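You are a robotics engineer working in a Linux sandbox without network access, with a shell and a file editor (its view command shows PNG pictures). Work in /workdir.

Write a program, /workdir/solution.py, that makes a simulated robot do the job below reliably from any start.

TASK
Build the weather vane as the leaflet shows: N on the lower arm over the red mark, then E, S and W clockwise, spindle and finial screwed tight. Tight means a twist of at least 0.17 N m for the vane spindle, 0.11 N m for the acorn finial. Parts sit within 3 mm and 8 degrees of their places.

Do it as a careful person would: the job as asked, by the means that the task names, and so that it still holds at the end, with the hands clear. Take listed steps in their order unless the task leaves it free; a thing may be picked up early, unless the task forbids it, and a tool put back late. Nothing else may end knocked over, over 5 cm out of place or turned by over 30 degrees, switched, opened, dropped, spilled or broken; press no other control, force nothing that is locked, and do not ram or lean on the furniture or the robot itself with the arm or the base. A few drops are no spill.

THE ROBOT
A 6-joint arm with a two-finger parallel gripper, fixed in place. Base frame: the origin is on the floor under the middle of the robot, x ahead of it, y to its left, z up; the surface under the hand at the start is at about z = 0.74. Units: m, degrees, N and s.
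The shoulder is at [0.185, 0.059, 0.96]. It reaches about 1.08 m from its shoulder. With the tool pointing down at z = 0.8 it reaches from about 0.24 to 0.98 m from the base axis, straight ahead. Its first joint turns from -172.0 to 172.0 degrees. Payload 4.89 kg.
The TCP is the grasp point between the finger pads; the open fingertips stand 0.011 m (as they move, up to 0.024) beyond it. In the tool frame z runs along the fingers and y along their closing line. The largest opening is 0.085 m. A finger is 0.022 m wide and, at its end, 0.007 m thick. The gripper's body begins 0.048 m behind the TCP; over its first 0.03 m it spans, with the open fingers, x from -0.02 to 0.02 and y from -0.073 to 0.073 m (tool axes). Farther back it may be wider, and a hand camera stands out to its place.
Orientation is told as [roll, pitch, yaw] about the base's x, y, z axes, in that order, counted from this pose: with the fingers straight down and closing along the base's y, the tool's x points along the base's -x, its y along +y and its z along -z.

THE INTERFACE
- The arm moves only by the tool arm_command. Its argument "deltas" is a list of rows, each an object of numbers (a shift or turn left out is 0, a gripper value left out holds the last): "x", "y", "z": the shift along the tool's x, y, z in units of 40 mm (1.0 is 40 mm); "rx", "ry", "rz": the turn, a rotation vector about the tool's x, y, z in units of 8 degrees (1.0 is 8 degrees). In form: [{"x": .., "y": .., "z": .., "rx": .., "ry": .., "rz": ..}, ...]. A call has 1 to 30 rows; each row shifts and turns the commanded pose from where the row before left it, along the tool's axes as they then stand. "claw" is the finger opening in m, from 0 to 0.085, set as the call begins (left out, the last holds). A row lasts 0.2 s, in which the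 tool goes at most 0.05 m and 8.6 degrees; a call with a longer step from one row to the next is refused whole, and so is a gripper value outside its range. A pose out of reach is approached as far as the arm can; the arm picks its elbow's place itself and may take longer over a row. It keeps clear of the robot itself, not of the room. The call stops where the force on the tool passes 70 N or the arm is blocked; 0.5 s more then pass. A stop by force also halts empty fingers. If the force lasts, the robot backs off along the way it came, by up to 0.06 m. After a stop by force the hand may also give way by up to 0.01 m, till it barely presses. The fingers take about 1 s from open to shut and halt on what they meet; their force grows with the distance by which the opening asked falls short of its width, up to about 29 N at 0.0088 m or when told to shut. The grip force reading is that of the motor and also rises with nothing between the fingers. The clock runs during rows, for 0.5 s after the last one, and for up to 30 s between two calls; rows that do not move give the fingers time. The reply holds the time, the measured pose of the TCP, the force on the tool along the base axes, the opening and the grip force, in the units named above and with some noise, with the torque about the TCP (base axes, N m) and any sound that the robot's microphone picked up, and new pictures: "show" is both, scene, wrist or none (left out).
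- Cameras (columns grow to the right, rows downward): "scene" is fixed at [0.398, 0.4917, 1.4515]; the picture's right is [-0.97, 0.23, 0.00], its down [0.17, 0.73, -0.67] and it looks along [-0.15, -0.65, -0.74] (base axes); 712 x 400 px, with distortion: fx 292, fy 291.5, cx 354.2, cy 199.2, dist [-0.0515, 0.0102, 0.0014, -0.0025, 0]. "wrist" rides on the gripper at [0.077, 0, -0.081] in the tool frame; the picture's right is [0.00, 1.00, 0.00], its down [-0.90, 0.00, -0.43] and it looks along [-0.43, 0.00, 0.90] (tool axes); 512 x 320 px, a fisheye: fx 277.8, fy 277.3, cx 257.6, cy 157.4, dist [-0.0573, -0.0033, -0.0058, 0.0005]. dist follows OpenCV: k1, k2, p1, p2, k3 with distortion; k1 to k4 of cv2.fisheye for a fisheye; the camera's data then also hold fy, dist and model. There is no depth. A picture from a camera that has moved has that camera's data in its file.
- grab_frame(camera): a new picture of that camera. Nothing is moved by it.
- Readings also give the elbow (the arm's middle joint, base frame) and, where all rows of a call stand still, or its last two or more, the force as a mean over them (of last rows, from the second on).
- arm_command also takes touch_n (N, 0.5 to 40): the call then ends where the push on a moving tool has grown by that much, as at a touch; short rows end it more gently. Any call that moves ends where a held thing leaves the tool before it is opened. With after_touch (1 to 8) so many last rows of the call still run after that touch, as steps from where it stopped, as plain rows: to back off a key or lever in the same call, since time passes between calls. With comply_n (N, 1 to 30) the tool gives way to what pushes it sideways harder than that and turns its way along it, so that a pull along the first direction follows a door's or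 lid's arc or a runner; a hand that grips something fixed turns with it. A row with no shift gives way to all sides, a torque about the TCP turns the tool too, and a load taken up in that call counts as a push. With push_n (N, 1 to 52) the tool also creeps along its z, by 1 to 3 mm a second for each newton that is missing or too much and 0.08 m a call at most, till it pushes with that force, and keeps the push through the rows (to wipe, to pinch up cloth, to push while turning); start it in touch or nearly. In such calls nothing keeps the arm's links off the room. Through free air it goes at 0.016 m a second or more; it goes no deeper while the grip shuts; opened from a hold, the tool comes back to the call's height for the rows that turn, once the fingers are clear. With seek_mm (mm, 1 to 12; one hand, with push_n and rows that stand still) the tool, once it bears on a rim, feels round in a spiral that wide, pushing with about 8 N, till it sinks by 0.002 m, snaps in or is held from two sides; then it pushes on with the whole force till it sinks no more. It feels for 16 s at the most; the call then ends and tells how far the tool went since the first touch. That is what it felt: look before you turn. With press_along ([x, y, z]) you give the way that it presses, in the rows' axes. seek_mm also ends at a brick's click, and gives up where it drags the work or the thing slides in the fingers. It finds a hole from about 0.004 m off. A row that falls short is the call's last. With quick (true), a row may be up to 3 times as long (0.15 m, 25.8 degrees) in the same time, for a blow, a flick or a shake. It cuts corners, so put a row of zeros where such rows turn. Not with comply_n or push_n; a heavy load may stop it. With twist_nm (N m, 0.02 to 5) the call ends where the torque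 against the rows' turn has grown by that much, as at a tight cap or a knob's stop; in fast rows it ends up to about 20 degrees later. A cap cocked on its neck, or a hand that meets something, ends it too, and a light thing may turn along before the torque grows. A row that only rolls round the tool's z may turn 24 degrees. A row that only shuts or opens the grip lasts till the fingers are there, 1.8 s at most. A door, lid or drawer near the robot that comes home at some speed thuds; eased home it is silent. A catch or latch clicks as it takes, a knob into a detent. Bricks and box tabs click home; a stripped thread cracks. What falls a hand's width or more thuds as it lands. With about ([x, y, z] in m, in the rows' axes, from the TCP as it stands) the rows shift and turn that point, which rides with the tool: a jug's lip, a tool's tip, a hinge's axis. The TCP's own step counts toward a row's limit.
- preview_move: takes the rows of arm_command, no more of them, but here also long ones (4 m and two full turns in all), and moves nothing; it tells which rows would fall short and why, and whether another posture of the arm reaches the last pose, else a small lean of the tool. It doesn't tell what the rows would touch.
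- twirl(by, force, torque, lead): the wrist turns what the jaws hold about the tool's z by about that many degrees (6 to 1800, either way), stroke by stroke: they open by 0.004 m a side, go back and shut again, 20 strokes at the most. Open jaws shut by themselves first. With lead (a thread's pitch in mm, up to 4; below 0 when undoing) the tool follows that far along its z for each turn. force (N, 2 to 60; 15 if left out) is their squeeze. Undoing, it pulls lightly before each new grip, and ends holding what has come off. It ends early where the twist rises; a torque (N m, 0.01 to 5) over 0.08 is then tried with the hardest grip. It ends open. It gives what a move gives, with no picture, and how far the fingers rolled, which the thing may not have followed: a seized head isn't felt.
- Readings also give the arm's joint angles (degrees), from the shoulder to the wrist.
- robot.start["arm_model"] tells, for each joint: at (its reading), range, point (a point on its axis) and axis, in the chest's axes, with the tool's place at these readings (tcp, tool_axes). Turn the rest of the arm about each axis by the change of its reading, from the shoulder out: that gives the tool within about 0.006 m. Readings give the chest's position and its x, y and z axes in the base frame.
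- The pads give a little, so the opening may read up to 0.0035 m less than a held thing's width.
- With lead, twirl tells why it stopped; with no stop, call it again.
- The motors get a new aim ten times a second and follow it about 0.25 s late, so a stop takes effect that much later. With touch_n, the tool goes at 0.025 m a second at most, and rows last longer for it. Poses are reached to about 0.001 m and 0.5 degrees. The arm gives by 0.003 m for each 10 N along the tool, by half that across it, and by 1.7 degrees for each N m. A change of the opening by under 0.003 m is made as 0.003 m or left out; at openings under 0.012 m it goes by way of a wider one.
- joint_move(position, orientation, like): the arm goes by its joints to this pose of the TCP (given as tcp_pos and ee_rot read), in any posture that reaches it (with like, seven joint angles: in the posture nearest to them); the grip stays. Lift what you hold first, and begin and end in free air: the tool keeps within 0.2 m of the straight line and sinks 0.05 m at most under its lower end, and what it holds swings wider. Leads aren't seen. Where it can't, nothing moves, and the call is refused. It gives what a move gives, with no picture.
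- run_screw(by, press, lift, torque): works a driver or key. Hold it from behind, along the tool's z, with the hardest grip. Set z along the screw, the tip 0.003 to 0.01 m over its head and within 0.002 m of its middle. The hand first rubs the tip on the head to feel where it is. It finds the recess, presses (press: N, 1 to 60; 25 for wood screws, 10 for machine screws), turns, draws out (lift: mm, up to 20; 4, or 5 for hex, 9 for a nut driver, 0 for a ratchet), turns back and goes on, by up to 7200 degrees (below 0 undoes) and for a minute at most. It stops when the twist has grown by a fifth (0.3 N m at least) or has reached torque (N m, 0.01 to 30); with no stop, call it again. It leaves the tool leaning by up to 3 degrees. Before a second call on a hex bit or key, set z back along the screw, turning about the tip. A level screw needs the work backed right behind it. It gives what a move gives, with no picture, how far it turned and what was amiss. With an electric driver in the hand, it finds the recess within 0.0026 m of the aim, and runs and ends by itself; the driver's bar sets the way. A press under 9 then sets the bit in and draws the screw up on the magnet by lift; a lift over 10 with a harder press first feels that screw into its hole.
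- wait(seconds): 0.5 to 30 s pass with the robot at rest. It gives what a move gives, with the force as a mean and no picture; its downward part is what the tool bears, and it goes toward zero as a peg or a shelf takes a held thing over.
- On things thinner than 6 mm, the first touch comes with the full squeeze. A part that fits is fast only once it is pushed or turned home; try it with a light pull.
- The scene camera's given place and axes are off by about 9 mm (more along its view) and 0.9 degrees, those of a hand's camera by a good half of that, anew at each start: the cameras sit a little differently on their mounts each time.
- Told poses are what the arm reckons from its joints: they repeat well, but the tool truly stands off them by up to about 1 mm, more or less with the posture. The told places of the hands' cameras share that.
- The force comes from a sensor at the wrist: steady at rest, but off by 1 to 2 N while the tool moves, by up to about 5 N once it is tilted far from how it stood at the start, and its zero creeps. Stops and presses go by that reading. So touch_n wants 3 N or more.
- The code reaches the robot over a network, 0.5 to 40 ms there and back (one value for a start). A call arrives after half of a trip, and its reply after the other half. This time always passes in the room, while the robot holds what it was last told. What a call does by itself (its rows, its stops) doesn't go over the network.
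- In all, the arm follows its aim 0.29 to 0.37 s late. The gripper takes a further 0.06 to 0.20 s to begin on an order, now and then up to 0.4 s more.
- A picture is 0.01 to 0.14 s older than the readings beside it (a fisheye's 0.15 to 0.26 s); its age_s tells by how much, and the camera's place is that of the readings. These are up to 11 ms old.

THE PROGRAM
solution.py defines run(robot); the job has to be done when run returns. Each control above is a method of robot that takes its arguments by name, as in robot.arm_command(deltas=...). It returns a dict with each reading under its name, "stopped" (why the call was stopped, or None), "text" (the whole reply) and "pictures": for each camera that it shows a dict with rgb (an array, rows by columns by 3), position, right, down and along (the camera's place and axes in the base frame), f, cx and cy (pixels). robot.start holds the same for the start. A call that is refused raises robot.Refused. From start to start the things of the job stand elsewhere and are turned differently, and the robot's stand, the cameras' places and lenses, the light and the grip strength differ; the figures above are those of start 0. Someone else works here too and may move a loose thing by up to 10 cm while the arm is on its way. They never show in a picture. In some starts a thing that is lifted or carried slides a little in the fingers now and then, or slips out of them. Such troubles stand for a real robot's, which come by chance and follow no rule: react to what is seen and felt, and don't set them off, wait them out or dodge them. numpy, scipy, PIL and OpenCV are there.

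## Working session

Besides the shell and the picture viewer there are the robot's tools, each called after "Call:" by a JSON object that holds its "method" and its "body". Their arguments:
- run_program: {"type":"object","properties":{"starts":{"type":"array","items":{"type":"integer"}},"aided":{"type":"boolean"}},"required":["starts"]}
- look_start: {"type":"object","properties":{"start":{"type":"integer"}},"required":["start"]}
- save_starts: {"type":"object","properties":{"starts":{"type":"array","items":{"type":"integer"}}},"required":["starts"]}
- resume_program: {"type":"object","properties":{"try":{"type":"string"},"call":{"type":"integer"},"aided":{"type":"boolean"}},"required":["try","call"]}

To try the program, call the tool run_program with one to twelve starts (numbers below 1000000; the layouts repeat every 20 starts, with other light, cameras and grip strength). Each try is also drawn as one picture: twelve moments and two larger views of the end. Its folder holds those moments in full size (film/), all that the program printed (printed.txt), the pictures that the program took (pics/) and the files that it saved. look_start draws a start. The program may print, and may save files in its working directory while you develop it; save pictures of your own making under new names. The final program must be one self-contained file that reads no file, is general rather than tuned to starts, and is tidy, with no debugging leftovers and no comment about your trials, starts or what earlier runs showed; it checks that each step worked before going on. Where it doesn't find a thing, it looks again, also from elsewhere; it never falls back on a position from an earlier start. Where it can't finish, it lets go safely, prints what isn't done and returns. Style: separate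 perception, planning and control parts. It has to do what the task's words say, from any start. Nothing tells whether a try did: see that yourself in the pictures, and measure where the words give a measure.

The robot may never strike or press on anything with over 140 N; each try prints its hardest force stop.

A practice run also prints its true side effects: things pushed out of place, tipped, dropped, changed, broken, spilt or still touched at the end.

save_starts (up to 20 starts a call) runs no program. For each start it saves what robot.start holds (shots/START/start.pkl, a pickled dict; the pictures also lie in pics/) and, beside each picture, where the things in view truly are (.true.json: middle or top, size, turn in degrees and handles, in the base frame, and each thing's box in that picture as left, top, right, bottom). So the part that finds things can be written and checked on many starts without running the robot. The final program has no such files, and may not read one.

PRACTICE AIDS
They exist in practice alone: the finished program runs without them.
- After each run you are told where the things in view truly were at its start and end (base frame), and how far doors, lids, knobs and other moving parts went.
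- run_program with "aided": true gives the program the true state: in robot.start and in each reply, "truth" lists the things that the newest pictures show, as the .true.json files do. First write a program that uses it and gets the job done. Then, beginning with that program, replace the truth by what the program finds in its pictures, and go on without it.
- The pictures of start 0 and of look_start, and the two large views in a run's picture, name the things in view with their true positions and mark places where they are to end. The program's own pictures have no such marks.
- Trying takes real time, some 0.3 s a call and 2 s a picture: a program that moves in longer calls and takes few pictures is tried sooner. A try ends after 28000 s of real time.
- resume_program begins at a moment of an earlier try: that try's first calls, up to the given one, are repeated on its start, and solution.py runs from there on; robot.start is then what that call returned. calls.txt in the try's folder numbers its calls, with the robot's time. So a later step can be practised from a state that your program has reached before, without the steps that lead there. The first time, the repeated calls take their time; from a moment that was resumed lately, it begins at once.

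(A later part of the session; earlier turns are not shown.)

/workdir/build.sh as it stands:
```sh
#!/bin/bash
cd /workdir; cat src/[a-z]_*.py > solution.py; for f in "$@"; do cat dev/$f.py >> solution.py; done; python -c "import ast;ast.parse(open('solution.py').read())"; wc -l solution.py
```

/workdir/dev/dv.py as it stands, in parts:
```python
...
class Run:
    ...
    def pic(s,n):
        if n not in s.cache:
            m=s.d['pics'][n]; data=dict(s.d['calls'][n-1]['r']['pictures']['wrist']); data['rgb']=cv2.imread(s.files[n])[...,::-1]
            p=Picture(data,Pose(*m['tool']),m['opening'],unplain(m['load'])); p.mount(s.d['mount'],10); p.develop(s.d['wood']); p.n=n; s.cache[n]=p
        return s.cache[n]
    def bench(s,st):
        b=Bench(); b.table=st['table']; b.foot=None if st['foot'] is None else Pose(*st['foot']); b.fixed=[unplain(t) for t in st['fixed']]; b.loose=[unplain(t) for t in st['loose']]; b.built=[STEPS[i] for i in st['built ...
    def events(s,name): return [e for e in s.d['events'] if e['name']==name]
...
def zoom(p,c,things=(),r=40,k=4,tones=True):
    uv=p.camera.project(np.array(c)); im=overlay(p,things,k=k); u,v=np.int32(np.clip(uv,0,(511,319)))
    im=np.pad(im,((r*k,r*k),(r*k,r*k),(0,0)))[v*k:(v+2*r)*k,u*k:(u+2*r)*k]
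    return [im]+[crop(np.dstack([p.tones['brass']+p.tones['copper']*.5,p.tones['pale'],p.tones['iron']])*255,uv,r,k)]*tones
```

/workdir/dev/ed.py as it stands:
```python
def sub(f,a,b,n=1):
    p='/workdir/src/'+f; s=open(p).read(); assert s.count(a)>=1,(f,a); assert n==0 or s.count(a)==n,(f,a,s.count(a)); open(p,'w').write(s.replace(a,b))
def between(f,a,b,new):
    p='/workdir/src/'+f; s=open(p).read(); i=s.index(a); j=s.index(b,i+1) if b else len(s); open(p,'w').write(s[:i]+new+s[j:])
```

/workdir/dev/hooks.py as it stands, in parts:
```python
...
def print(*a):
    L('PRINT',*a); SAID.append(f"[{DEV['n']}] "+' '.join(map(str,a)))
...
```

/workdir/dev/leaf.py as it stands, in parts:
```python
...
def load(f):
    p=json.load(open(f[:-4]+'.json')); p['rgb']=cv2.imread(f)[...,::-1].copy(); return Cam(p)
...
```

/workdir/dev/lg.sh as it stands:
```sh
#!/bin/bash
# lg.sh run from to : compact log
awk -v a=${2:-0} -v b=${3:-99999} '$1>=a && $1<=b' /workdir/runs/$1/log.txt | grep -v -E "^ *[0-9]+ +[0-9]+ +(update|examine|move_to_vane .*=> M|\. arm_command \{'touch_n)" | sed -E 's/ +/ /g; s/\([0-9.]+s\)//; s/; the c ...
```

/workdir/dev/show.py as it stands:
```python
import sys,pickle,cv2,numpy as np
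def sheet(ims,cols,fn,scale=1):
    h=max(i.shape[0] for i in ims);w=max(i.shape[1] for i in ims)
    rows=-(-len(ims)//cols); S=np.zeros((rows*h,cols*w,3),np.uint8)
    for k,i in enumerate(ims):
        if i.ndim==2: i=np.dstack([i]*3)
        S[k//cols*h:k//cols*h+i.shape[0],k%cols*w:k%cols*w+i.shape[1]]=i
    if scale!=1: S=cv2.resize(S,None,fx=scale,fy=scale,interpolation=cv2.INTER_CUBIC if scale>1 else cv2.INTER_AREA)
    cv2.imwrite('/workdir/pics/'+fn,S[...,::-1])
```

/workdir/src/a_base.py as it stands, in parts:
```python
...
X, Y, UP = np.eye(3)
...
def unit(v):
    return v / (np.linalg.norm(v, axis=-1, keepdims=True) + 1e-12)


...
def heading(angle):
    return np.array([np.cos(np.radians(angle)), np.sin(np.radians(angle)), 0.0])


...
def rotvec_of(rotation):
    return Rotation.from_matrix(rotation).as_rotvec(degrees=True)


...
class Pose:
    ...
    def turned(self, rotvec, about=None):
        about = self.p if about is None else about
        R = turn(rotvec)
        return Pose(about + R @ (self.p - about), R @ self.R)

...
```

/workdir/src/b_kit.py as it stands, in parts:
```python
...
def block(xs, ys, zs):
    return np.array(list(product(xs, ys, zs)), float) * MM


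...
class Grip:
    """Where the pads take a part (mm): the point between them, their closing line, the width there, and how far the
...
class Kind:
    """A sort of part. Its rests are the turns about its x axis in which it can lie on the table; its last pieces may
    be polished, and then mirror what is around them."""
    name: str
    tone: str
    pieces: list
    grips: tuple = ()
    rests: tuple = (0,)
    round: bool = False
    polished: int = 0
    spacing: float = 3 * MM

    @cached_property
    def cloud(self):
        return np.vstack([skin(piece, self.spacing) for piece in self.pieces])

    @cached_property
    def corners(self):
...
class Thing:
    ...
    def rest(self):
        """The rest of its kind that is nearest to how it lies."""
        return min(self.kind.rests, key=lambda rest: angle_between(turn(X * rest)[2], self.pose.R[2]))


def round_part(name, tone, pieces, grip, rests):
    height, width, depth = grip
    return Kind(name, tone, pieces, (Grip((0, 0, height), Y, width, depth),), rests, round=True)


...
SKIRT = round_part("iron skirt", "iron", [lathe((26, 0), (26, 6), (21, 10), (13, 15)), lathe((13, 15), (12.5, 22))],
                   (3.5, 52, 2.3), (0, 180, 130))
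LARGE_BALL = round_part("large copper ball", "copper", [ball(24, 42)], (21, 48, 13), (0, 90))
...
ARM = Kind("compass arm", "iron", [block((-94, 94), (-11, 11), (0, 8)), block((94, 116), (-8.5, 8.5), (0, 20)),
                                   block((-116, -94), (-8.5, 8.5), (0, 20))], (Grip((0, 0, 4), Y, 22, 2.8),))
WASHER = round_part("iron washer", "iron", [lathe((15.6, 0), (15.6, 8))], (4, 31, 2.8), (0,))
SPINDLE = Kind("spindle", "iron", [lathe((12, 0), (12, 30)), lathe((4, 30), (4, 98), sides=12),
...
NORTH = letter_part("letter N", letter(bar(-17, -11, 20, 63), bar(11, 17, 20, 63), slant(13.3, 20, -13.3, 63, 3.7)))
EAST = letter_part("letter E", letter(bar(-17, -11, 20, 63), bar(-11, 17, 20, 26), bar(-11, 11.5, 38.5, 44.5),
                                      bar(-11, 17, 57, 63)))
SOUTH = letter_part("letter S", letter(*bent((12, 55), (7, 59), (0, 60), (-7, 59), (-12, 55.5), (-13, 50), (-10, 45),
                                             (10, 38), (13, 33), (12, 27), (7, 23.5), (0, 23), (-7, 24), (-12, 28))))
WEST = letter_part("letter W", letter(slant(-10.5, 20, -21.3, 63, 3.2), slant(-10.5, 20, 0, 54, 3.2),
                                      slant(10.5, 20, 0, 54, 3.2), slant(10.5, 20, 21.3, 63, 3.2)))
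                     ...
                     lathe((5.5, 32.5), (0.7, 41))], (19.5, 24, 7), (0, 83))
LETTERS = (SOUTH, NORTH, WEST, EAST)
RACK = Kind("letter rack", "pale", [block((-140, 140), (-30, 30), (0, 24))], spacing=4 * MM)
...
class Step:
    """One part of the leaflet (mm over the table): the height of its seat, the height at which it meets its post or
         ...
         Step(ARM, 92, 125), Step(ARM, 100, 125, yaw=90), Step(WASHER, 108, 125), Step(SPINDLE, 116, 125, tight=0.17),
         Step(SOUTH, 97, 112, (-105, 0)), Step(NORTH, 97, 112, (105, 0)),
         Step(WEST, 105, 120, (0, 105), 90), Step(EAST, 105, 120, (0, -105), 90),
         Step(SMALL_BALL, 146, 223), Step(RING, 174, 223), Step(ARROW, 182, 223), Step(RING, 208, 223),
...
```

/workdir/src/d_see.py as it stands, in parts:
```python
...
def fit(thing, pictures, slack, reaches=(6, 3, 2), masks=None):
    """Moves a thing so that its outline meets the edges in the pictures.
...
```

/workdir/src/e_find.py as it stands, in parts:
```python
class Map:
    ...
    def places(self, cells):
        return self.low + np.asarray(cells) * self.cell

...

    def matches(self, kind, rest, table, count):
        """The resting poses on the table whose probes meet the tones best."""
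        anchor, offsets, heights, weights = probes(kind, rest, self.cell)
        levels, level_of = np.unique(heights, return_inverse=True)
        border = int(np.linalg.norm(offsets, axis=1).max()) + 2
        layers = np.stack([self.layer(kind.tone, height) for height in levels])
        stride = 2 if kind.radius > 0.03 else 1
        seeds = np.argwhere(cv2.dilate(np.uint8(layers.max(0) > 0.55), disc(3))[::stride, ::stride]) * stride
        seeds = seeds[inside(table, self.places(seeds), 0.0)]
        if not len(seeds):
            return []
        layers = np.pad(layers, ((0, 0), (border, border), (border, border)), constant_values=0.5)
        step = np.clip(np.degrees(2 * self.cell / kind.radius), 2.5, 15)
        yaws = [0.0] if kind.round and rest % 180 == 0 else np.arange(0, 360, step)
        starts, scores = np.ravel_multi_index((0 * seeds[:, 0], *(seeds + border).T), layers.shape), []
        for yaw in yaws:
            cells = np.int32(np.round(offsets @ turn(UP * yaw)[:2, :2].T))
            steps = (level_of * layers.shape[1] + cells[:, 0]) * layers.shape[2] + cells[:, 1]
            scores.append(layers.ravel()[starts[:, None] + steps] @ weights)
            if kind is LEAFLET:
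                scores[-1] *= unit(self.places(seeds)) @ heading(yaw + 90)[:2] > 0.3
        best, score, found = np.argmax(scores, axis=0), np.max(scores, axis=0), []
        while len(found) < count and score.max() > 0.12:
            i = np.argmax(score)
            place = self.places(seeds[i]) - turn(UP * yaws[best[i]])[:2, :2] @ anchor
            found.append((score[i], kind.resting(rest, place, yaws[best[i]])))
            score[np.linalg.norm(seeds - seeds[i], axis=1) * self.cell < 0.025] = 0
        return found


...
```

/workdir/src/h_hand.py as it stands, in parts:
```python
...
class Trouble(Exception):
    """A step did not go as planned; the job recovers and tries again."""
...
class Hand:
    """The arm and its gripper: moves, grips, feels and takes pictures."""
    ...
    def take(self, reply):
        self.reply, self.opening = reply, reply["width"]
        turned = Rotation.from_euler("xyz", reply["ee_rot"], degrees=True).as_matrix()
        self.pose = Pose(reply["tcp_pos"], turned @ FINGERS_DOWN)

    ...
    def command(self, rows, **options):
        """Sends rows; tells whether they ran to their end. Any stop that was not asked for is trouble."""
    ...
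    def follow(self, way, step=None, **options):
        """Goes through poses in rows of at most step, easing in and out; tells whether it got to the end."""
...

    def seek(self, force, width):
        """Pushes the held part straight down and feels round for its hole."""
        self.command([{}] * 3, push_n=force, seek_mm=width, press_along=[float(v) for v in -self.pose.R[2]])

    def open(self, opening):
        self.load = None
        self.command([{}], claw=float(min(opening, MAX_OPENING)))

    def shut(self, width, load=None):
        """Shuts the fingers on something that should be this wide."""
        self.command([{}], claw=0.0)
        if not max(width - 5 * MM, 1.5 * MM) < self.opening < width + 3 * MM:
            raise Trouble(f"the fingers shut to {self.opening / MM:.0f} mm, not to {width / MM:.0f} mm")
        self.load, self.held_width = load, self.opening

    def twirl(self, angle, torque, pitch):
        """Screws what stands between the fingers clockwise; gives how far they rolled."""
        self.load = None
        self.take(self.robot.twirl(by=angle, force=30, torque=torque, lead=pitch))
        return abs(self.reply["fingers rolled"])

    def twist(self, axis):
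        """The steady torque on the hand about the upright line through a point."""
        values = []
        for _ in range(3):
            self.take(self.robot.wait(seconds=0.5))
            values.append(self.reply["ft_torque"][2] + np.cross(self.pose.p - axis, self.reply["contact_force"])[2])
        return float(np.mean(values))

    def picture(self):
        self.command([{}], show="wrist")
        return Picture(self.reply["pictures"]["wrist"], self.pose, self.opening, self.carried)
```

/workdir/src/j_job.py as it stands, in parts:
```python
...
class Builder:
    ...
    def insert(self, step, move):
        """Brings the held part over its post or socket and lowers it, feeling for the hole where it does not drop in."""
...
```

```bash
cd /workdir; dev/lg.sh 017_start4 158 190; echo; dev/lg.sh 017_start5 318 395| grep -v -E "track_foot"
```

```text
 161 357 found compass arm@[765, -65, 10]y51l0<err[0.6, -1.1, -0.0] y-129 l0>
 161 357 pick compass arm@[765, -65, 10]y51l0<err[0.6, -1.1, -0.0] y-129 l0> G(P[764.6, -65.1, 765.3]y-128.8l180 w22/40 c0.2)
 163 359 last_look compass arm@[765, -65, 10]y51l0<err[0.6, -1.1, -0.0] y-129 l0> pic163 => P[0.0, 0.7, -0.0]y-0.1l0 
 165 364 feel P[764.5, -65.9, 765.3]y-129.0l180 5 => True P[764.6, -65.9, 765.3]y-128.9l180[0.3, 0.4, 1.0] 
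 166 365 . {'claw': 0.0} [0.7645, -0.0658, 0.7652] w 0.0221 F [-0.5, 1.2, 0.7] 
 167 367 insert compass arm M(G(P[764.6, -65.1, 765.3]y-128.8l180 w22/40 c0.2) -> P[452.2, -379.9, 831.4]y-37.0l0 s0)
 168 369 . {} [0.7644, -0.0657, 0.8408] w 0.0 F [-0.2, -0.6, -0.1] the held thing left the tool
 168 369 PRINT compass arm: the compass arm left the fingers
 168 369 recover
 170 373 look_around [0.764, -0.066, 0.841]
 176 385 found compass arm@[746, -50, 13]y-129l4<err[1.3, -0.1, 2.4] y-129 l90>
 176 385 complete compass arm 1
 176 385 clear_the_way compass arm
 180 395 found compass arm@[742, -52, 20]y-129l11<err[-2.8, -2.5, 8.7] y-129 l90>
 180 395 pick compass arm@[742, -52, 20]y-129l11<err[-2.8, -2.5, 8.7] y-129 l90> G(P[743.0, -53.3, 775.1]y-129.0l180 w22/40 c0.2)
 182 398 last_look compass arm@[742, -52, 20]y-129l11<err[-2.8, -2.5, 8.7] y-129 l90> pic182 => P[-2.3, -3.6, -0.0]y0.1l0 
 184 402 feel P[740.7, -55.8, 775.1]y-129.0l180 5 => True P[740.0, -56.1, 775.0]y-129.3l180[0.7, 0.2, 1.4] 
 186 404 . {'claw': 0.0} [0.7415, -0.056, 0.7758] w 0.0079 F [1.7, -1.0, 2.4] 
 186 404 PRINT compass arm: the fingers shut to 8 mm, not to 22 mm
 186 404 recover
 188 408 look_around [0.742, -0.056, 0.776]

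 319 828 verify spindle
 323 837 seen_on_vane spindle [pic321 pic323] => [spindle@[653, -351, 170]y-138l0<err[0.4, 2.3, 1.1] y-105 l0> V(v1.00 c0.45 s0.20)] 
 323 837 complete letter S 0
 327 846 found letter S@[784, -199, 41]y-115l0<err[-0.1, 1.0, 0.8] y-116 l0>
 327 846 pick letter S@[784, -199, 41]y-115l0<err[-0.1, 1.0, 0.8] y-116 l0> G(P[783.9, -199.0, 809.4]y65.2l180 w6/24 c0.3)
 329 852 last_look letter S@[784, -199, 41]y-115l0<err[-0.1, 1.0, 0.8] y-116 l0> pic329 => P[2.1, 8.3, 0.0]y-0.6l0 
 331 856 feel P[783.9, -198.9, 809.4]y64.6l180 5 => True P[783.9, -198.9, 809.1]y64.8l180[0.4, 0.1, 0.7] 
 332 858 . {'claw': 0.0} [0.7839, -0.1988, 0.809] w 0.006 F [0.5, 0.1, 0.6] 
 333 860 insert letter S M(G(P[783.9, -199.0, 809.4]y65.2l180 w6/24 c0.3) -> P[729.2, -280.4, 837.5]y-136.7l0 s0)
 337 867 feel P[728.7, -280.9, 896.1]y43.3l180 4 => False P[728.7, -280.8, 911.9]y43.3l180[0.7, -0.2, 0.9] 
 338 874 . {'push_n': 6, 'seek_mm': 4} [0.731, -0.2825, 0.8969] w 0.006 F [0.3, 0.0, 1.3] the tool went since the first touch: [0.0022, -0.0018, -0.0149] | it sank and bears again, or is hel
 339 875 feel P[731.0, -282.5, 896.1]y43.3l179 4 => True P[731.0, -282.5, 896.9]y43.3l179[0.5, 0.3, 2.9] 
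 341 879 verify letter S
 345 886 seen_on_vane letter S [pic343 pic345] => [letter S@[731, -282, 128]y-136l0<err[0.1, 0.6, 0.5] y-137 l0> V(v1.00 c0.79 s0.84)] 
 345 886 complete letter N 0
 349 894 found letter N@[845, -73, 41]y-116l0<err[-0.2, 0.9, 0.9] y-116 l0>
 349 894 pick letter N@[845, -73, 41]y-116l0<err[-0.2, 0.9, 0.9] y-116 l0> G(P[844.8, -73.1, 809.5]y-115.9l180 w6/24 c0.3)
 351 898 last_look letter N@[845, -73, 41]y-116l0<err[-0.2, 0.9, 0.9] y-116 l0> pic351 => P[0.5, 2.9, -0.0]y-0.2l0 
 353 903 feel P[845.0, -73.3, 809.5]y-116.1l180 5 => True P[844.5, -73.3, 809.7]y-115.8l179[0.8, -0.2, 0.5] 
 358 908 . {'claw': 0.0} [0.8445, -0.0736, 0.8095] w 0.0055 F [0.1, -0.5, -0.1] 
 359 910 insert letter N M(G(P[844.8, -73.1, 809.5]y-115.9l180 w6/24 c0.3) -> P[576.6, -424.7, 837.5]y-136.7l0 s0)
 366 926 feel P[577.7, -423.3, 896.1]y-136.8l180 4 => False P[577.7, -423.3, 917.3]y-136.8l180[0.8, -0.4, 1.2] 
 367 932 . {'push_n': 6, 'seek_mm': 4} [0.5755, -0.4234, 0.9023] w 0.0055 F [0.8, -0.6, 1.1] the tool went since the first touch: [-0.0022, 0.0, -0.0148] | it sank and bears again, or is hel
 368 933 feel P[575.5, -423.4, 896.1]y-136.8l179 4 => False P[575.5, -423.5, 902.3]y-136.9l179[0.6, -0.3, 1.0] 
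 369 950 . {'push_n': 6, 'seek_mm': 4} [0.575, -0.4202, 0.9024] w 0.0055 F [4.0, 4.9, 6.8] the tool went since the first touch: [-0.0003, 0.0032, -0.0002]
 370 952 feel P[575.0, -420.2, 896.1]y-137.8l179 4 => False P[575.0, -420.5, 902.6]y-137.8l179[2.4, 2.3, 1.3] 
 377 960 feel P[578.5, -419.7, 896.1]y-137.9l180 4 => False P[578.5, -419.7, 917.4]y-137.9l180[0.3, -0.4, 0.9] 
 378 965 . {'push_n': 6, 'seek_mm': 4} [0.5769, -0.4202, 0.9025] w 0.0055 F [0.3, -0.2, 1.2] the tool went since the first touch: [-0.0014, -0.0007, -0.0149] | it sank and bears again, or is
 379 966 feel P[576.9, -420.2, 896.1]y-137.6l180 4 => False P[577.0, -420.2, 902.5]y-137.6l180[0.9, -0.3, 1.3] 
 380 972 . {'push_n': 6, 'seek_mm': 4} [0.5754, -0.4208, 0.9026] w 0.0055 F [2.1, 0.2, 0.7] the tool went since the first touch: [-0.0014, -0.0004, 0.0001] | it sank and bears again, or is h
 381 973 feel P[575.4, -420.8, 896.1]y-137.5l179 4 => False P[575.5, -420.7, 902.6]y-137.5l179[1.1, -0.3, 0.9] 
 386 980 feel P[578.2, -419.6, 896.1]y-137.5l180 4 => False P[577.3, -420.1, 915.3]y-137.5l180[-1.1, -1.3, -0.2] 
 387 983 . {'push_n': 6, 'seek_mm': 4} [0.5773, -0.4201, 0.9025] w 0.0055 F [0.4, -0.5, 1.4] the tool went since the first touch: [-0.0005, -0.0001, -0.0126] | it sank and bears again, or is
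 388 984 feel P[577.3, -420.1, 896.1]y-137.8l179 4 => False P[577.3, -420.1, 902.5]y-137.8l179[0.6, -0.9, 1.3] 
 389 1002 . {'push_n': 6, 'seek_mm': 4} [0.5782, -0.4194, 0.9024] w 0.0055 F [-1.0, 5.0, 7.3] the tool went since the first touch: [0.0009, 0.0006, -0.0001]
 390 1003 feel P[578.2, -419.4, 896.1]y-138.1l179 4 => False P[578.5, -419.8, 902.5]y-138.1l179[0.1, 1.9, 2.0] 
 391 1005 PRINT letter N: it would not go home
 391 1005 recover
 391 1005 put_down M(G(P[578.1, -420.6, 931.5]y-138.1l179 w6/24 c0.0) -> P[426.1, -456.0, 740.0]y86.9l0 s0)
 394 1016 feel P[426.1, -456.0, 796.1]y86.9l180 3.5 => False P[425.7, -455.6, 805.3]y86.8l180[0.3, -0.1, 1.6] 
```

```bash
cd /workdir; export OMP_NUM_THREADS=1; cat > /tmp/a.py <<'E'
exec(open('/workdir/dev/dv.py').read())
for name,(a,b) in (('017_start2',(225,292)),('017_start5',(240,318))):
    r=Run(name); ax=np.array(r.d['end']['foot'][0]); s=''
    if name[-1]=='5': ax=np.array([.652,-.353,.74])
    for n in range(a,b):
        c=r.d['calls'][n-1]; o=c['r']
        t=o['ft_torque'][2]+np.cross(np.array(o['tcp_pos'])-ax,o['contact_force'])[2]
        s+=(f"\n{n} " if c['name']!='wait' else '')+f"{t:.2f} "
    print(s.replace('\n',' | '))
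r=Run('017_start2')
print([ (k,v) for k,v in r.d['calls'][220]['r'].items() if k!='truth'])
print([t for t in r.d['calls'][296]['r']['truth'] if 'spindle' in t['name']])
r=Run('017_start3'); e=r.events('complete')[0]; b=r.bench(e['state'])
for t in b.fixed: print(t.kind.name,t.middle,t.pose.yaw)
print(b.table)
E
python /tmp/a.py; grep -n "twirl" runs/017_start2/calls.txt | cut -c1-400; ls runs/017_start2
```

```text
 | 225 0.02 0.03 0.03 0.03  | 229 0.02  | 230 0.15 0.05 0.08 0.02  | 234 0.07 0.01 -0.02 0.02  | 238 0.15 0.07 0.04 0.03  | 242 0.20 0.12 0.11 0.08  | 246 0.26 0.12 0.12 0.08  | 250 0.25 0.14 0.14 0.13  | 254 0.29 0.18 0.19 0.15  | 258 0.32 0.20 0.17 0.17  | 262 0.23 0.20 0.14 0.18  | 266 0.32 0.23 0.17 0.16  | 270 0.28 0.17 0.21 0.18  | 274 0.23 0.19 0.14 0.12  | 278 0.18 0.19 0.17 0.16  | 282 0.20 0.19 0.19 0.18  | 286 0.36 0.25 0.24 0.25  | 290 0.16  | 291 0.19 
 | 240 0.01  | 241 0.03  | 242 0.03  | 243 0.02  | 244 -0.00  | 245 0.02  | 246 0.02  | 247 0.01  | 248 -0.01  | 249 0.04  | 250 0.02  | 251 0.05 0.02 0.04 -0.00  | 255 0.02  | 256 0.15 0.10 0.08 0.10  | 260 0.17 0.08 0.08 0.07  | 264 0.24 0.12 0.12 0.11  | 268 0.26 0.16 0.12 0.10  | 272 0.27 0.16 0.14 0.05  | 276 0.31 0.17 0.14 0.14  | 280 0.32 0.18 0.13 0.13  | 284 0.33 0.19 0.11 0.14  | 288 0.25 0.13 0.13 0.13  | 292 0.13 0.02 0.05 0.05  | 296 0.17 0.14 0.06 0.10  | 300 0.12 0.07 0.05 0.03  | 304 0.21 0.12 0.10 0.08  | 308 0.32 0.14 0.10 0.09  | 312 0.24 0.11 0.09 0.04  | 316 -0.02  | 317 -0.09 
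[('stopped', 'it turns too hard, or the strokes slip, at about 0.09 N m'), ('clock', 696.4), ('tcp_pos', [0.6141, -0.4239, 0.9231]), ('ee_rot', [-0.2, -0.5, -36.6]), ('contact_force', [-0.4, 0.1, 0.4]), ('mean force', [-0.35, 0.16, 0.43]), ('ft_torque', [0.0, -0.05, -0.02]), ('width', 0.0144), ('grasp_force', 0.1), ('joint angles', [-48.4, 31.7, 0.0, 82.0, 114.2, 90.1, -11.9]), ('elbow', [0.213, -0.162, 1.3222]), ('fingers rolled', 695.0), ('strokes', 9), ('pictures', {})]
[{'name': 'vane spindle', 'centre': [0.614, -0.424, 0.909], 'size': [0.024, 0.024, 0.107], 'yaw': -150.0, 'tilt': 0, 'foot_top_z': [0.856, 0.963]}]
leaflet [ 0.33 -0.37  0.87] -135.41421310609255
letter rack [ 0.72 -0.55  0.75] -135.2243924871258
cradle [ 0.84 -0.23  0.75] -137.80765699509377
peg block [ 0.83 -0.45  0.76] -135.26332094347325
[[ 1.23 -0.02]
 [ 1.04  0.17]
 [ 0.95  0.25]
 [ 0.92  0.28]
 [ 0.89  0.28]
 [-0.07 -0.68]
 [-0.07 -0.69]
 [-0.07 -0.7 ]
 [-0.07 -0.71]
 [-0.04 -0.74]
 [ 0.07 -0.86]
 [ 0.09 -0.88]
 [ 0.22 -1.  ]
 [ 0.36 -1.13]
 [ 0.38 -1.15]
 [ 0.4  -1.17]
 [ 0.42 -1.17]
 [ 0.59 -1.  ]
 [ 1.15 -0.44]
 [ 1.16 -0.43]
 [ 1.16 -0.42]
 [ 1.23 -0.18]]
219:219 559.5 s twirl
220:220 624.1 s twirl
221:221 696.4 s twirl
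549:549 1393.0 s twirl
550:550 1457.6 s twirl
551:551 1495.9 s twirl
calls.txt
film
film.png
log.pkl
log.txt
pics
printed.txt
solution.py
```

```bash
cd /workdir; ls -t pics | head -80 | tr '\n' ' '; ls *.png 2>/dev/null | head -30; cat dev/show.py; python - <<'E'
import json,glob,numpy as np
for s in range(20):
    for f in glob.glob(f'/workdir/shots/{s}/pics/*.true.json'):
        d=json.load(open(f)); d=d if isinstance(d,list) else d.get('things',d)
        for t in d:
            if 'leaflet' in t['name']: print(s,t['centre'],t['yaw'],round(float(np.hypot(t['centre'][0]-.185,t['centre'][1]-.059)),2),end=' ; ')
E
```

```text
a.png det9.png det16.png det7.png det14.png det5.png det13.png det2.png det11.png det1.png det10.png det0.png det8.png b.png leafm.png leaf2.png leaf1.png leaf0.png sheet16.png sheet12.png sheet8.png sheet4.png sheet0.png s0_wrist.png s0_scene.png import sys,pickle,cv2,numpy as np
def sheet(ims,cols,fn,scale=1):
    h=max(i.shape[0] for i in ims);w=max(i.shape[1] for i in ims)
    rows=-(-len(ims)//cols); S=np.zeros((rows*h,cols*w,3),np.uint8)
    for k,i in enumerate(ims):
        if i.ndim==2: i=np.dstack([i]*3)
        S[k//cols*h:k//cols*h+i.shape[0],k%cols*w:k%cols*w+i.shape[1]]=i
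    if scale!=1: S=cv2.resize(S,None,fx=scale,fy=scale,interpolation=cv2.INTER_CUBIC if scale>1 else cv2.INTER_AREA)
    cv2.imwrite('/workdir/pics/'+fn,S[...,::-1])
```

View /workdir/pics/leafm.png

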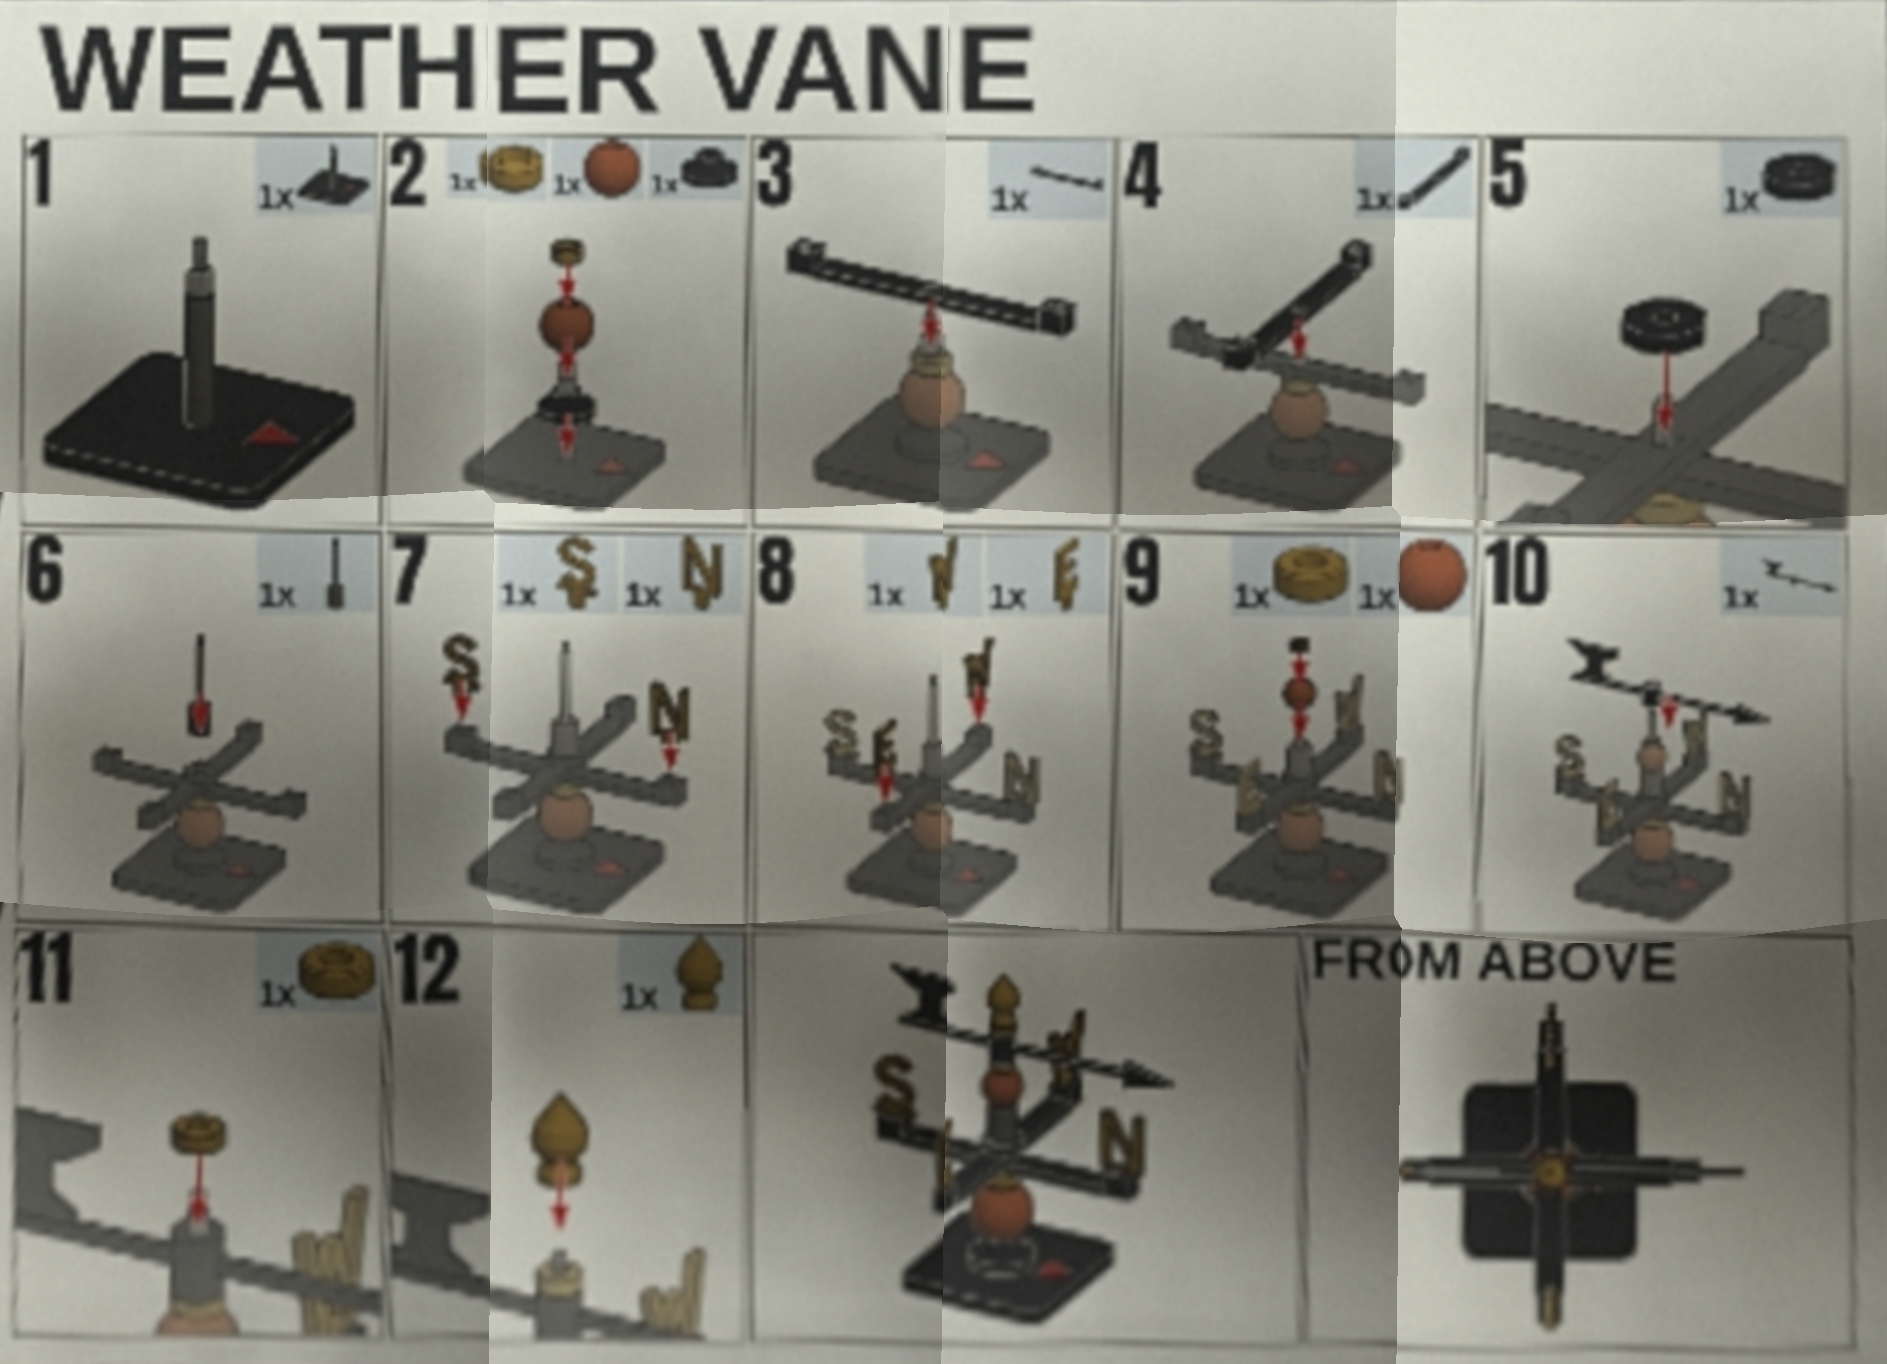

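```bash
cd /workdir; ls shots | head -30 | tr '\n' ' '; ls shots/0 shots/0/pics; ls runs | tr '\n' ' '; python -c "
import cv2
for f in ('leaf0','leaf1','leaf2','leafm'): print(cv2.imread(f'/workdir/pics/{f}.png').shape)"
```

```text
0 1 10 11 12 13 14 15 16 17 18 19 2 3 4 5 6 7 8 9 shots/0:
pics
start.pkl

shots/0/pics:
000_scene.json
000_scene.png
000_scene.true.json
000_wrist.json
000_wrist.png
000_wrist.true.json
002_start4 003_start0 004_start4 005_start4 006_start4 007_start4 008_start4 009_start4 010_start4 011_start4 012_start4 013_start4 014_start0 014_start1 014_start10 014_start11 014_start13 014_start14 014_start16 014_start2 014_start5 014_start7 014_start8 014_start9 015_start11 015_start3 016_start2 016_start9 017_start2 017_start3 017_start4 017_start5 (1024, 1638, 3)
(1024, 1638, 3)
(1024, 1638, 3)
(1364, 1887, 3)
```

```bash
cd /workdir; cat > dev/exp_tight.py <<'E'


def run(robot):
    hand=Hand(robot); axis=np.array([0.6146,-0.4240,0.74])
    def T(): return hand.reply["ft_torque"][2] + np.cross(hand.pose.p - axis, hand.reply["contact_force"])[2]
    def yaw():
        hand.command([{}],show='wrist'); return [t['yaw'] for t in hand.reply['truth'] if 'spindle' in t['name']],[t['yaw'] for t in hand.reply['truth'] if 'foot' in t['name']]
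    print('zero',round(hand.twist(axis),2),yaw())
    hand.shut(0.024)
    s=''
    for d,n in ((-4,14),(-1,4),(2,10)):
        for i in range(n):
            hand.follow([hand.pose.turned(UP*d,axis)]); t=T(); y=yaw()
            s+=f"{d}: {t:.2f} {T():.2f} h{hand.pose.yaw:.0f} s{y[0]} f{y[1]} {hand.reply.get('sound','')}| "
    print(s)
E
./build.sh exp_tight
```

```text
1703 solution.py
```

Call:
{"method": "resume_program", "body": {"try": "017_start2", "call": 225, "aided": true}}

```text
start 2: the program ran to its end; ended at 764 s after 61 calls; force stops 0; side effects: wv spindle is still touched; picture: runs/018_start2/film.png
truly, at the start (base frame, m): vane foot middle [0.614, -0.424, 0.803], turned 56.0 degrees; iron skirt middle [0.501, -0.356, 0.751], turned 155.0 degrees; large copper ball middle [0.425, -0.437, 0.761], turned 104.0 degrees; wide brass collar middle [0.305, -0.401, 0.748], turned 39.0 degrees; compass arm middle [0.55, -0.13, 0.755], turned 41.0 degrees; compass arm middle [0.818, -0.249, 0.762], turned -162.0 degrees; iron washer middle [0.226, -0.582, 0.744], turned 107.0 degrees; small copper ball middle [0.41, -0.319, 0.754], turned -148.0 degrees; small brass ring middle [0.514, -0.743, 0.744], turned -22.0 degrees; vane arrow middle [0.596, -0.741, 0.768], turned -38.0 degrees; small brass ring middle [0.504, -0.185, 0.744], turned -35.0 degrees; east letter middle [0.686, -0.099, 0.78], turned -137.0 degrees; north letter middle [0.634, -0.147, 0.78], turned -137.0 degrees; west letter middle [0.583, -0.195, 0.78], turned -137.0 degrees; south letter middle [0.532, -0.243, 0.78], turned -137.0 degrees; vane spindle middle [0.334, -0.695, 0.794], turned -158.0 degrees
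truly, at the end (base frame, m): vane foot middle [0.614, -0.424, 0.803], turned 56.0 degrees; iron skirt middle [0.614, -0.424, 0.763], turned 166.0 degrees; large copper ball middle [0.614, -0.424, 0.795], turned 115.0 degrees; wide brass collar middle [0.613, -0.424, 0.823], turned 67.0 degrees; compass arm middle [0.614, -0.424, 0.85], turned -35.0 degrees; compass arm middle [0.614, -0.424, 0.842], turned 56.0 degrees; iron washer middle [0.615, -0.424, 0.852], turned 150.0 degrees; small copper ball middle [0.41, -0.319, 0.754], turned -148.0 degrees; small brass ring middle [0.514, -0.743, 0.744], turned -22.0 degrees; vane arrow middle [0.596, -0.741, 0.768], turned -38.0 degrees; east letter middle [0.686, -0.099, 0.78], turned -137.0 degrees; north letter middle [0.634, -0.147, 0.78], turned -137.0 degrees; west letter middle [0.583, -0.195, 0.78], turned -137.0 degrees; south letter middle [0.532, -0.243, 0.78], turned -137.0 degrees; vane spindle middle [0.614, -0.424, 0.909], turned -141.0 degrees; acorn finial middle [0.385, -0.511, 0.752], turned 36.0 degrees
zero 0.03 ([-126.0], [56.0])
-4: 0.09 0.04 h157 s[-127.0] f[56.0] | -4: 0.14 0.05 h153 s[-130.0] f[56.0] | -4: 0.18 0.10 h149 s[-134.0] f[56.0] | -4: 0.19 0.14 h145 s[-137.0] f[56.0] | -4: 0.20 0.10 h141 s[-140.0] f[56.0] | -4: 0.25 0.18 h137 s[-142.0] f[56.0] | -4: 0.32 0.21 h133 s[-146.0] f[56.0] | -4: 0.34 0.22 h129 s[-147.0] f[56.0] | -4: 0.35 0.27 h126 s[-147.0] f[56.0] | -4: 0.31 0.25 h122 s[-147.0] f[56.0] | -4: 0.24 0.20 h117 s[-148.0] f[56.0] | -4: 0.20 0.23 h113 s[-148.0] f[56.0] | -4: 0.24 0.21 h110 s[-148.0] f[56.0] | -4: 0.36 0.26 h106 s[-148.0] f[56.0] | -1: 0.33 0.25 h104 s[-148.0] f[56.0] | -1: 0.30 0.26 h104 s[-149.0] f[56.0] | -1: 0.26 0.28 h103 s[-149.0] f[56.0] | -1: 0.25 0.26 h102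 s[-149.0] f[56.0] | 2: -0.01 0.02 h103 s[-149.0] f[56.0] | 2: 0.05 0.07 h105 s[-149.0] f[56.0] | 2: 0.02 0.11 h107 s[-149.0] f[56.0] | 2: -0.06 0.03 h109 s[-149.0] f[56.0] | 2: -0.05 0.03 h111 s[-148.0] f[56.0] | 2: -0.13 0.00 h113 s[-148.0] f[56.0] | 2: -0.14 -0.03 h115 s[-147.0] f[56.0] | 2: -0.12 -0.00 h117 s[-145.0] f[56.0] | 2: -0.07 0.05 h119 s[-143.0] f[56.0] | 2: -0.05 0.04 h121 s[-141.0] f[56.0] |
```

```bash
cd /workdir; export OMP_NUM_THREADS=1; cat > /tmp/a.py <<'E'
exec(open('/workdir/dev/dv.py').read())
ims=[]
for name in ('017_start2','017_start5'):
    r=Run(name)
    for n,m in r.d['pics'].items():
        if m['load'] is None: continue
        p=r.pic(n); t=p.load
        f,s=fit(t,[p],(.001,.001,.006,1,1,1),(12,6,3,2),[p.unhidden])
        print(name[-1],n,t.kind.name[-8:],((f.middle-t.middle)@p.tool.R*1000).round(1),rotvec_of(f.pose.R@t.pose.R.T).round(0),round(s,2),end=' | ')
        if name[-1]=='2' or t.kind is NORTH: ims+=zoom(p,t.middle,[t],r=60,k=2,tones=False)
sheet(ims[:20],5,'a.png')
E
python /tmp/a.py
```

```text
2 82 on skirt [ 1.2  0.3 -0.4] [-1. -2. -0.] 0.54 | 2 109 per ball [ 0.1  0.4 -0.1] [-0. -0.  0.] 1.0 | 2 130 s collar [ 0.7  0.2 -1. ] [-0. -0.  0.] 1.0 | 2 153 pass arm [0.  0.7 0.5] [ 0. -0.  0.] 0.76 | 2 175 pass arm [-0.1  0.3  0.5] [-0. -0. -0.] 0.82 | 2 195 n washer [-0.   0.3 -0.6] [ 0. -0. -0.] 0.5 | 2 216 spindle [0.6 0.9 4.5] [ 1. -0. -0.] 0.33 | 2 312 letter S [-0.2 -0.3 -0.5] [0. 0. 0.] 1.0 | 2 335 letter N [0.2 0.9 2.6] [ 0.  0. -0.] 0.9 | 2 360 letter W [-0.3  0.4 -0.5] [ 0. -0.  0.] 0.98 | 2 386 letter E [0.2 0.4 0.4] [ 0. -0.  0.] 0.89 | 2 424 per ball [-0.4  0.3  0.5] [0. 0. 0.] 1.0 | 2 451 ass ring [0.2 0.1 2.2] [-0. -0.  0.] 0.52 | 2 478 ne arrow [-0.3 -0.7  2.9] [ 1.  0. -0.] 0.88 | 2 505 ass ring [0.1 0.4 3.1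] [0. 0. 0.] 0.5 | 2 543 n finial [ 1.5  0.6 -1.5] [1. 0. 0.] 0.49 | 5 70 on skirt [ 1.2  0.6 -2.3] [-2. -1.  0.] 0.59 | 5 92 per ball [-0.7  0.5 -0.7] [-0. -0.  0.] 1.0 | 5 117 s collar [ 1.7  0.8 -1.6] [-0. -0.  0.] 0.86 | 5 153 pass arm [-0.1  0.7  1.3] [-0.  0. -1.] 0.84 | 5 165 pass arm [0.8 0.5 1.6] [ 0.  0. -0.] 0.78 | 5 189 pass arm [-0.2  0.6  0.7] [-0. -0. -0.] 0.52 | 5 212 n washer [ 0.7  0.2 -1. ] [-0. -0.  0.] 0.33 | 5 236 spindle [0.1 0.5 6. ] [ 0. -0. -0.] 0.27 | 5 335 letter S [ 0.2 -0.3 -0.7] [0. 0. 0.] 0.92 | 5 362 letter N [0.3 0.5 3.5] [-0.  0. -0.] 0.78 | 5 373 letter N [-0.   0.3  3.7] [-0. -0. -0.] 0.94 | 5 375 letter N [-0.   0.   3.5] [ 0.  0. -0.] 0.74 | 5 384 letter N [0.2 0.4 3.5] [ 0.  0. -0.] 0.89 | 
```

View /workdir/pics/a.png

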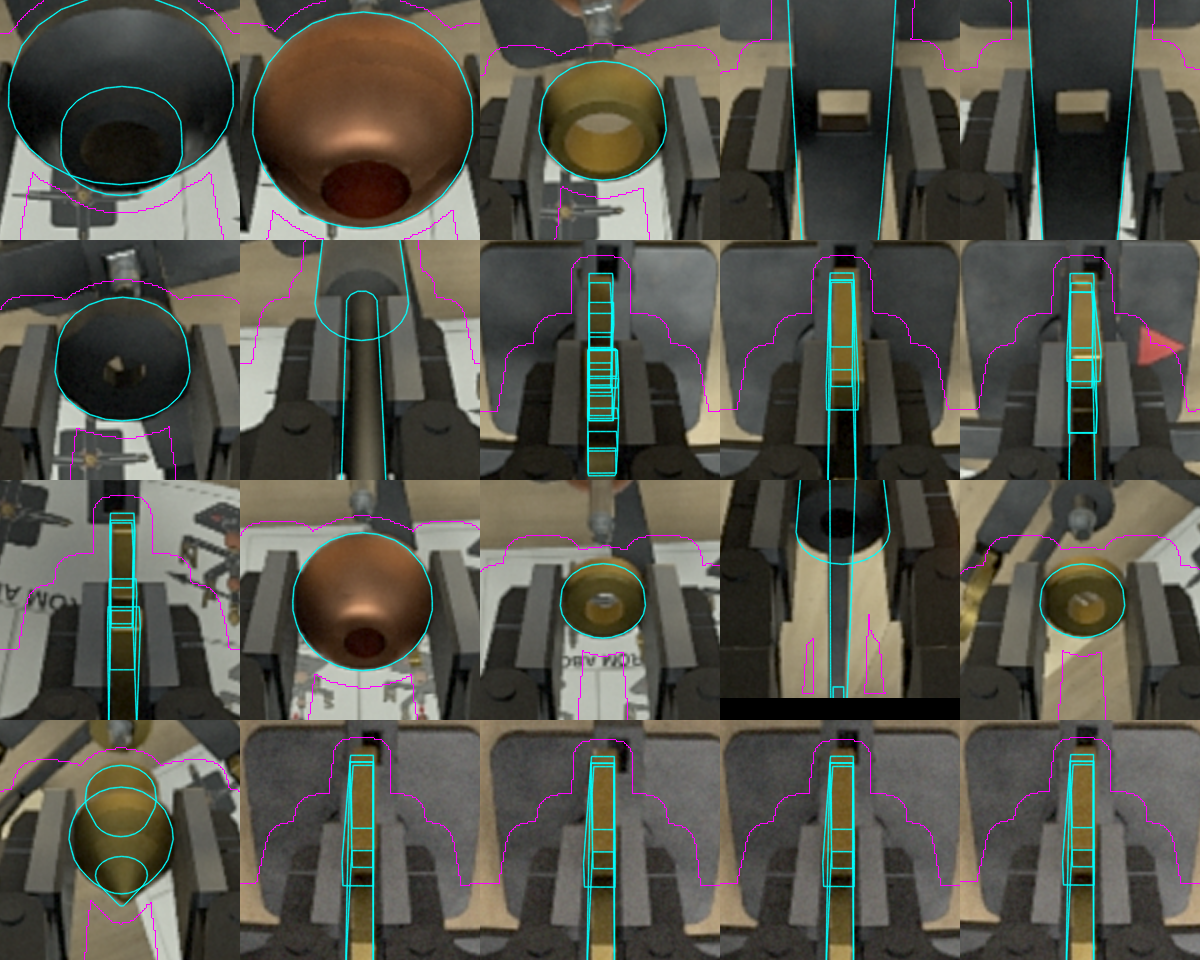

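```bash
cd /workdir; cat > /tmp/e.py <<'E'
import sys; sys.path.insert(0,'/workdir/dev')
from ed import *
# kit
sub('b_kit.py','''         Step(SOUTH, 97, 112, (-105, 0)), Step(NORTH, 97, 112, (105, 0)),
         Step(WEST, 105, 120, (0, 105), 90), Step(EAST, 105, 120, (0, -105), 90),''','''         Step(NORTH, 97, 112, (105, 0)), Step(SOUTH, 97, 112, (-105, 0)),
         Step(EAST, 105, 120, (0, -105), 90), Step(WEST, 105, 120, (0, 105), 90),''')
sub('b_kit.py','LETTERS = (SOUTH, NORTH, WEST, EAST)','LETTERS = (NORTH, SOUTH, EAST, WEST)')
sub('b_kit.py','''    """A sort of part. Its rests are the turns about its x axis in which it can lie on the table; its last pieces may
    be polished, and then mirror what is around them."""''','''    """A sort of part. Its rests are the turns about its x axis in which it can lie on the table, its tips those from
    which it falls to a more upright rest. Its last pieces may be polished, and then mirror what is around them."""''')
sub('b_kit.py','''    rests: tuple = (0,)
''','''    rests: tuple = (0,)
    tips: tuple = ()
''')
sub('b_kit.py','''def round_part(name, tone, pieces, grip, rests):
    height, width, depth = grip
    return Kind(name, tone, pieces, (Grip((0, 0, height), Y, width, depth),), rests, round=True)''','''def round_part(name, tone, pieces, grip, rests, tips=()):
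    height, width, depth = grip
    return Kind(name, tone, pieces, (Grip((0, 0, height), Y, width, depth),), rests, tips, round=True)''')
sub('b_kit.py','(3.5, 52, 2.3), (0, 180, 130))','(3.5, 52, 2.3), (0, 180, 130), (45, 130))')
sub('b_kit.py','''block((-116, -94), (-8.5, 8.5), (0, 20))], (Grip((0, 0, 4), Y, 22, 2.8),))''','''block((-116, -94), (-8.5, 8.5), (0, 20))],
           (Grip((0, 0, 4), Y, 22, 2.8), Grip((0, 5, 4), UP, 8, 2)), (0, 90, 180), (50, 140))''')
# leaflet seen from the front
sub('e_find.py','''                scores[-1] *= unit(self.places(seeds)) @ heading(yaw + 90)[:2] > 0.3''','''                scores[-1] *= self.from_front(self.places(seeds), yaw)''')
sub('e_find.py','''    def matches(self, kind, rest, table, count):''','''    def from_front(self, places, yaw):
        """Whether a board at these places would turn its face to the robot and to the cameras."""
        eye = np.mean([picture.camera.pose.p[:2] for picture in self.pictures], axis=0)
        return np.minimum(unit(places) @ heading(yaw + 90)[:2], unit(places - eye) @ heading(yaw + 90)[:2]) > 0.3

    def matches(self, kind, rest, table, count):''')
# hand
between('h_hand.py','    def seek(self','    def open(self','''    def seek(self, force, width):
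        """Pushes the held part straight down and feels round; tells whether it found its hole."""
        self.command([{}] * 3, push_n=force, seek_mm=width, press_along=[float(v) for v in -self.pose.R[2]])
        return "held from two sides" in self.reply["text"]

''')
between('h_hand.py','    def twirl(self','    def picture(self','''    def twirl(self, angle, torque, pitch):
        """Screws what stands between the fingers clockwise; gives why it stopped early, or None."""
        self.load = None
        try:
            self.take(self.robot.twirl(by=angle, force=30, torque=torque, lead=pitch))
        except self.robot.Refused as refusal:
            raise Trouble(f"a turn was refused: {refusal}")
        return self.reply["stopped"]

    def twist(self, axis):
        """The torque on the hand about the upright line through a point."""
        return self.reply["ft_torque"][2] + np.cross(self.pose.p - axis, self.reply["contact_force"])[2]

    def resting_twist(self, axis):
        values = []
        for _ in range(4):
            self.take(self.robot.wait(seconds=0.5))
            values.append(self.twist(axis))
        return float(np.mean(values))

''')
E
python /tmp/e.py; python - <<'E'
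import pickle
d=pickle.load(open('/workdir/runs/017_start2/log.pkl','rb'))
for n in (219,221,549,551): print(d['calls'][n-1]['r']['stopped'])
E
```

```text
None
it turns too hard, or the strokes slip, at about 0.09 N m
None
the twist at the wrist rose to the torque asked for
```

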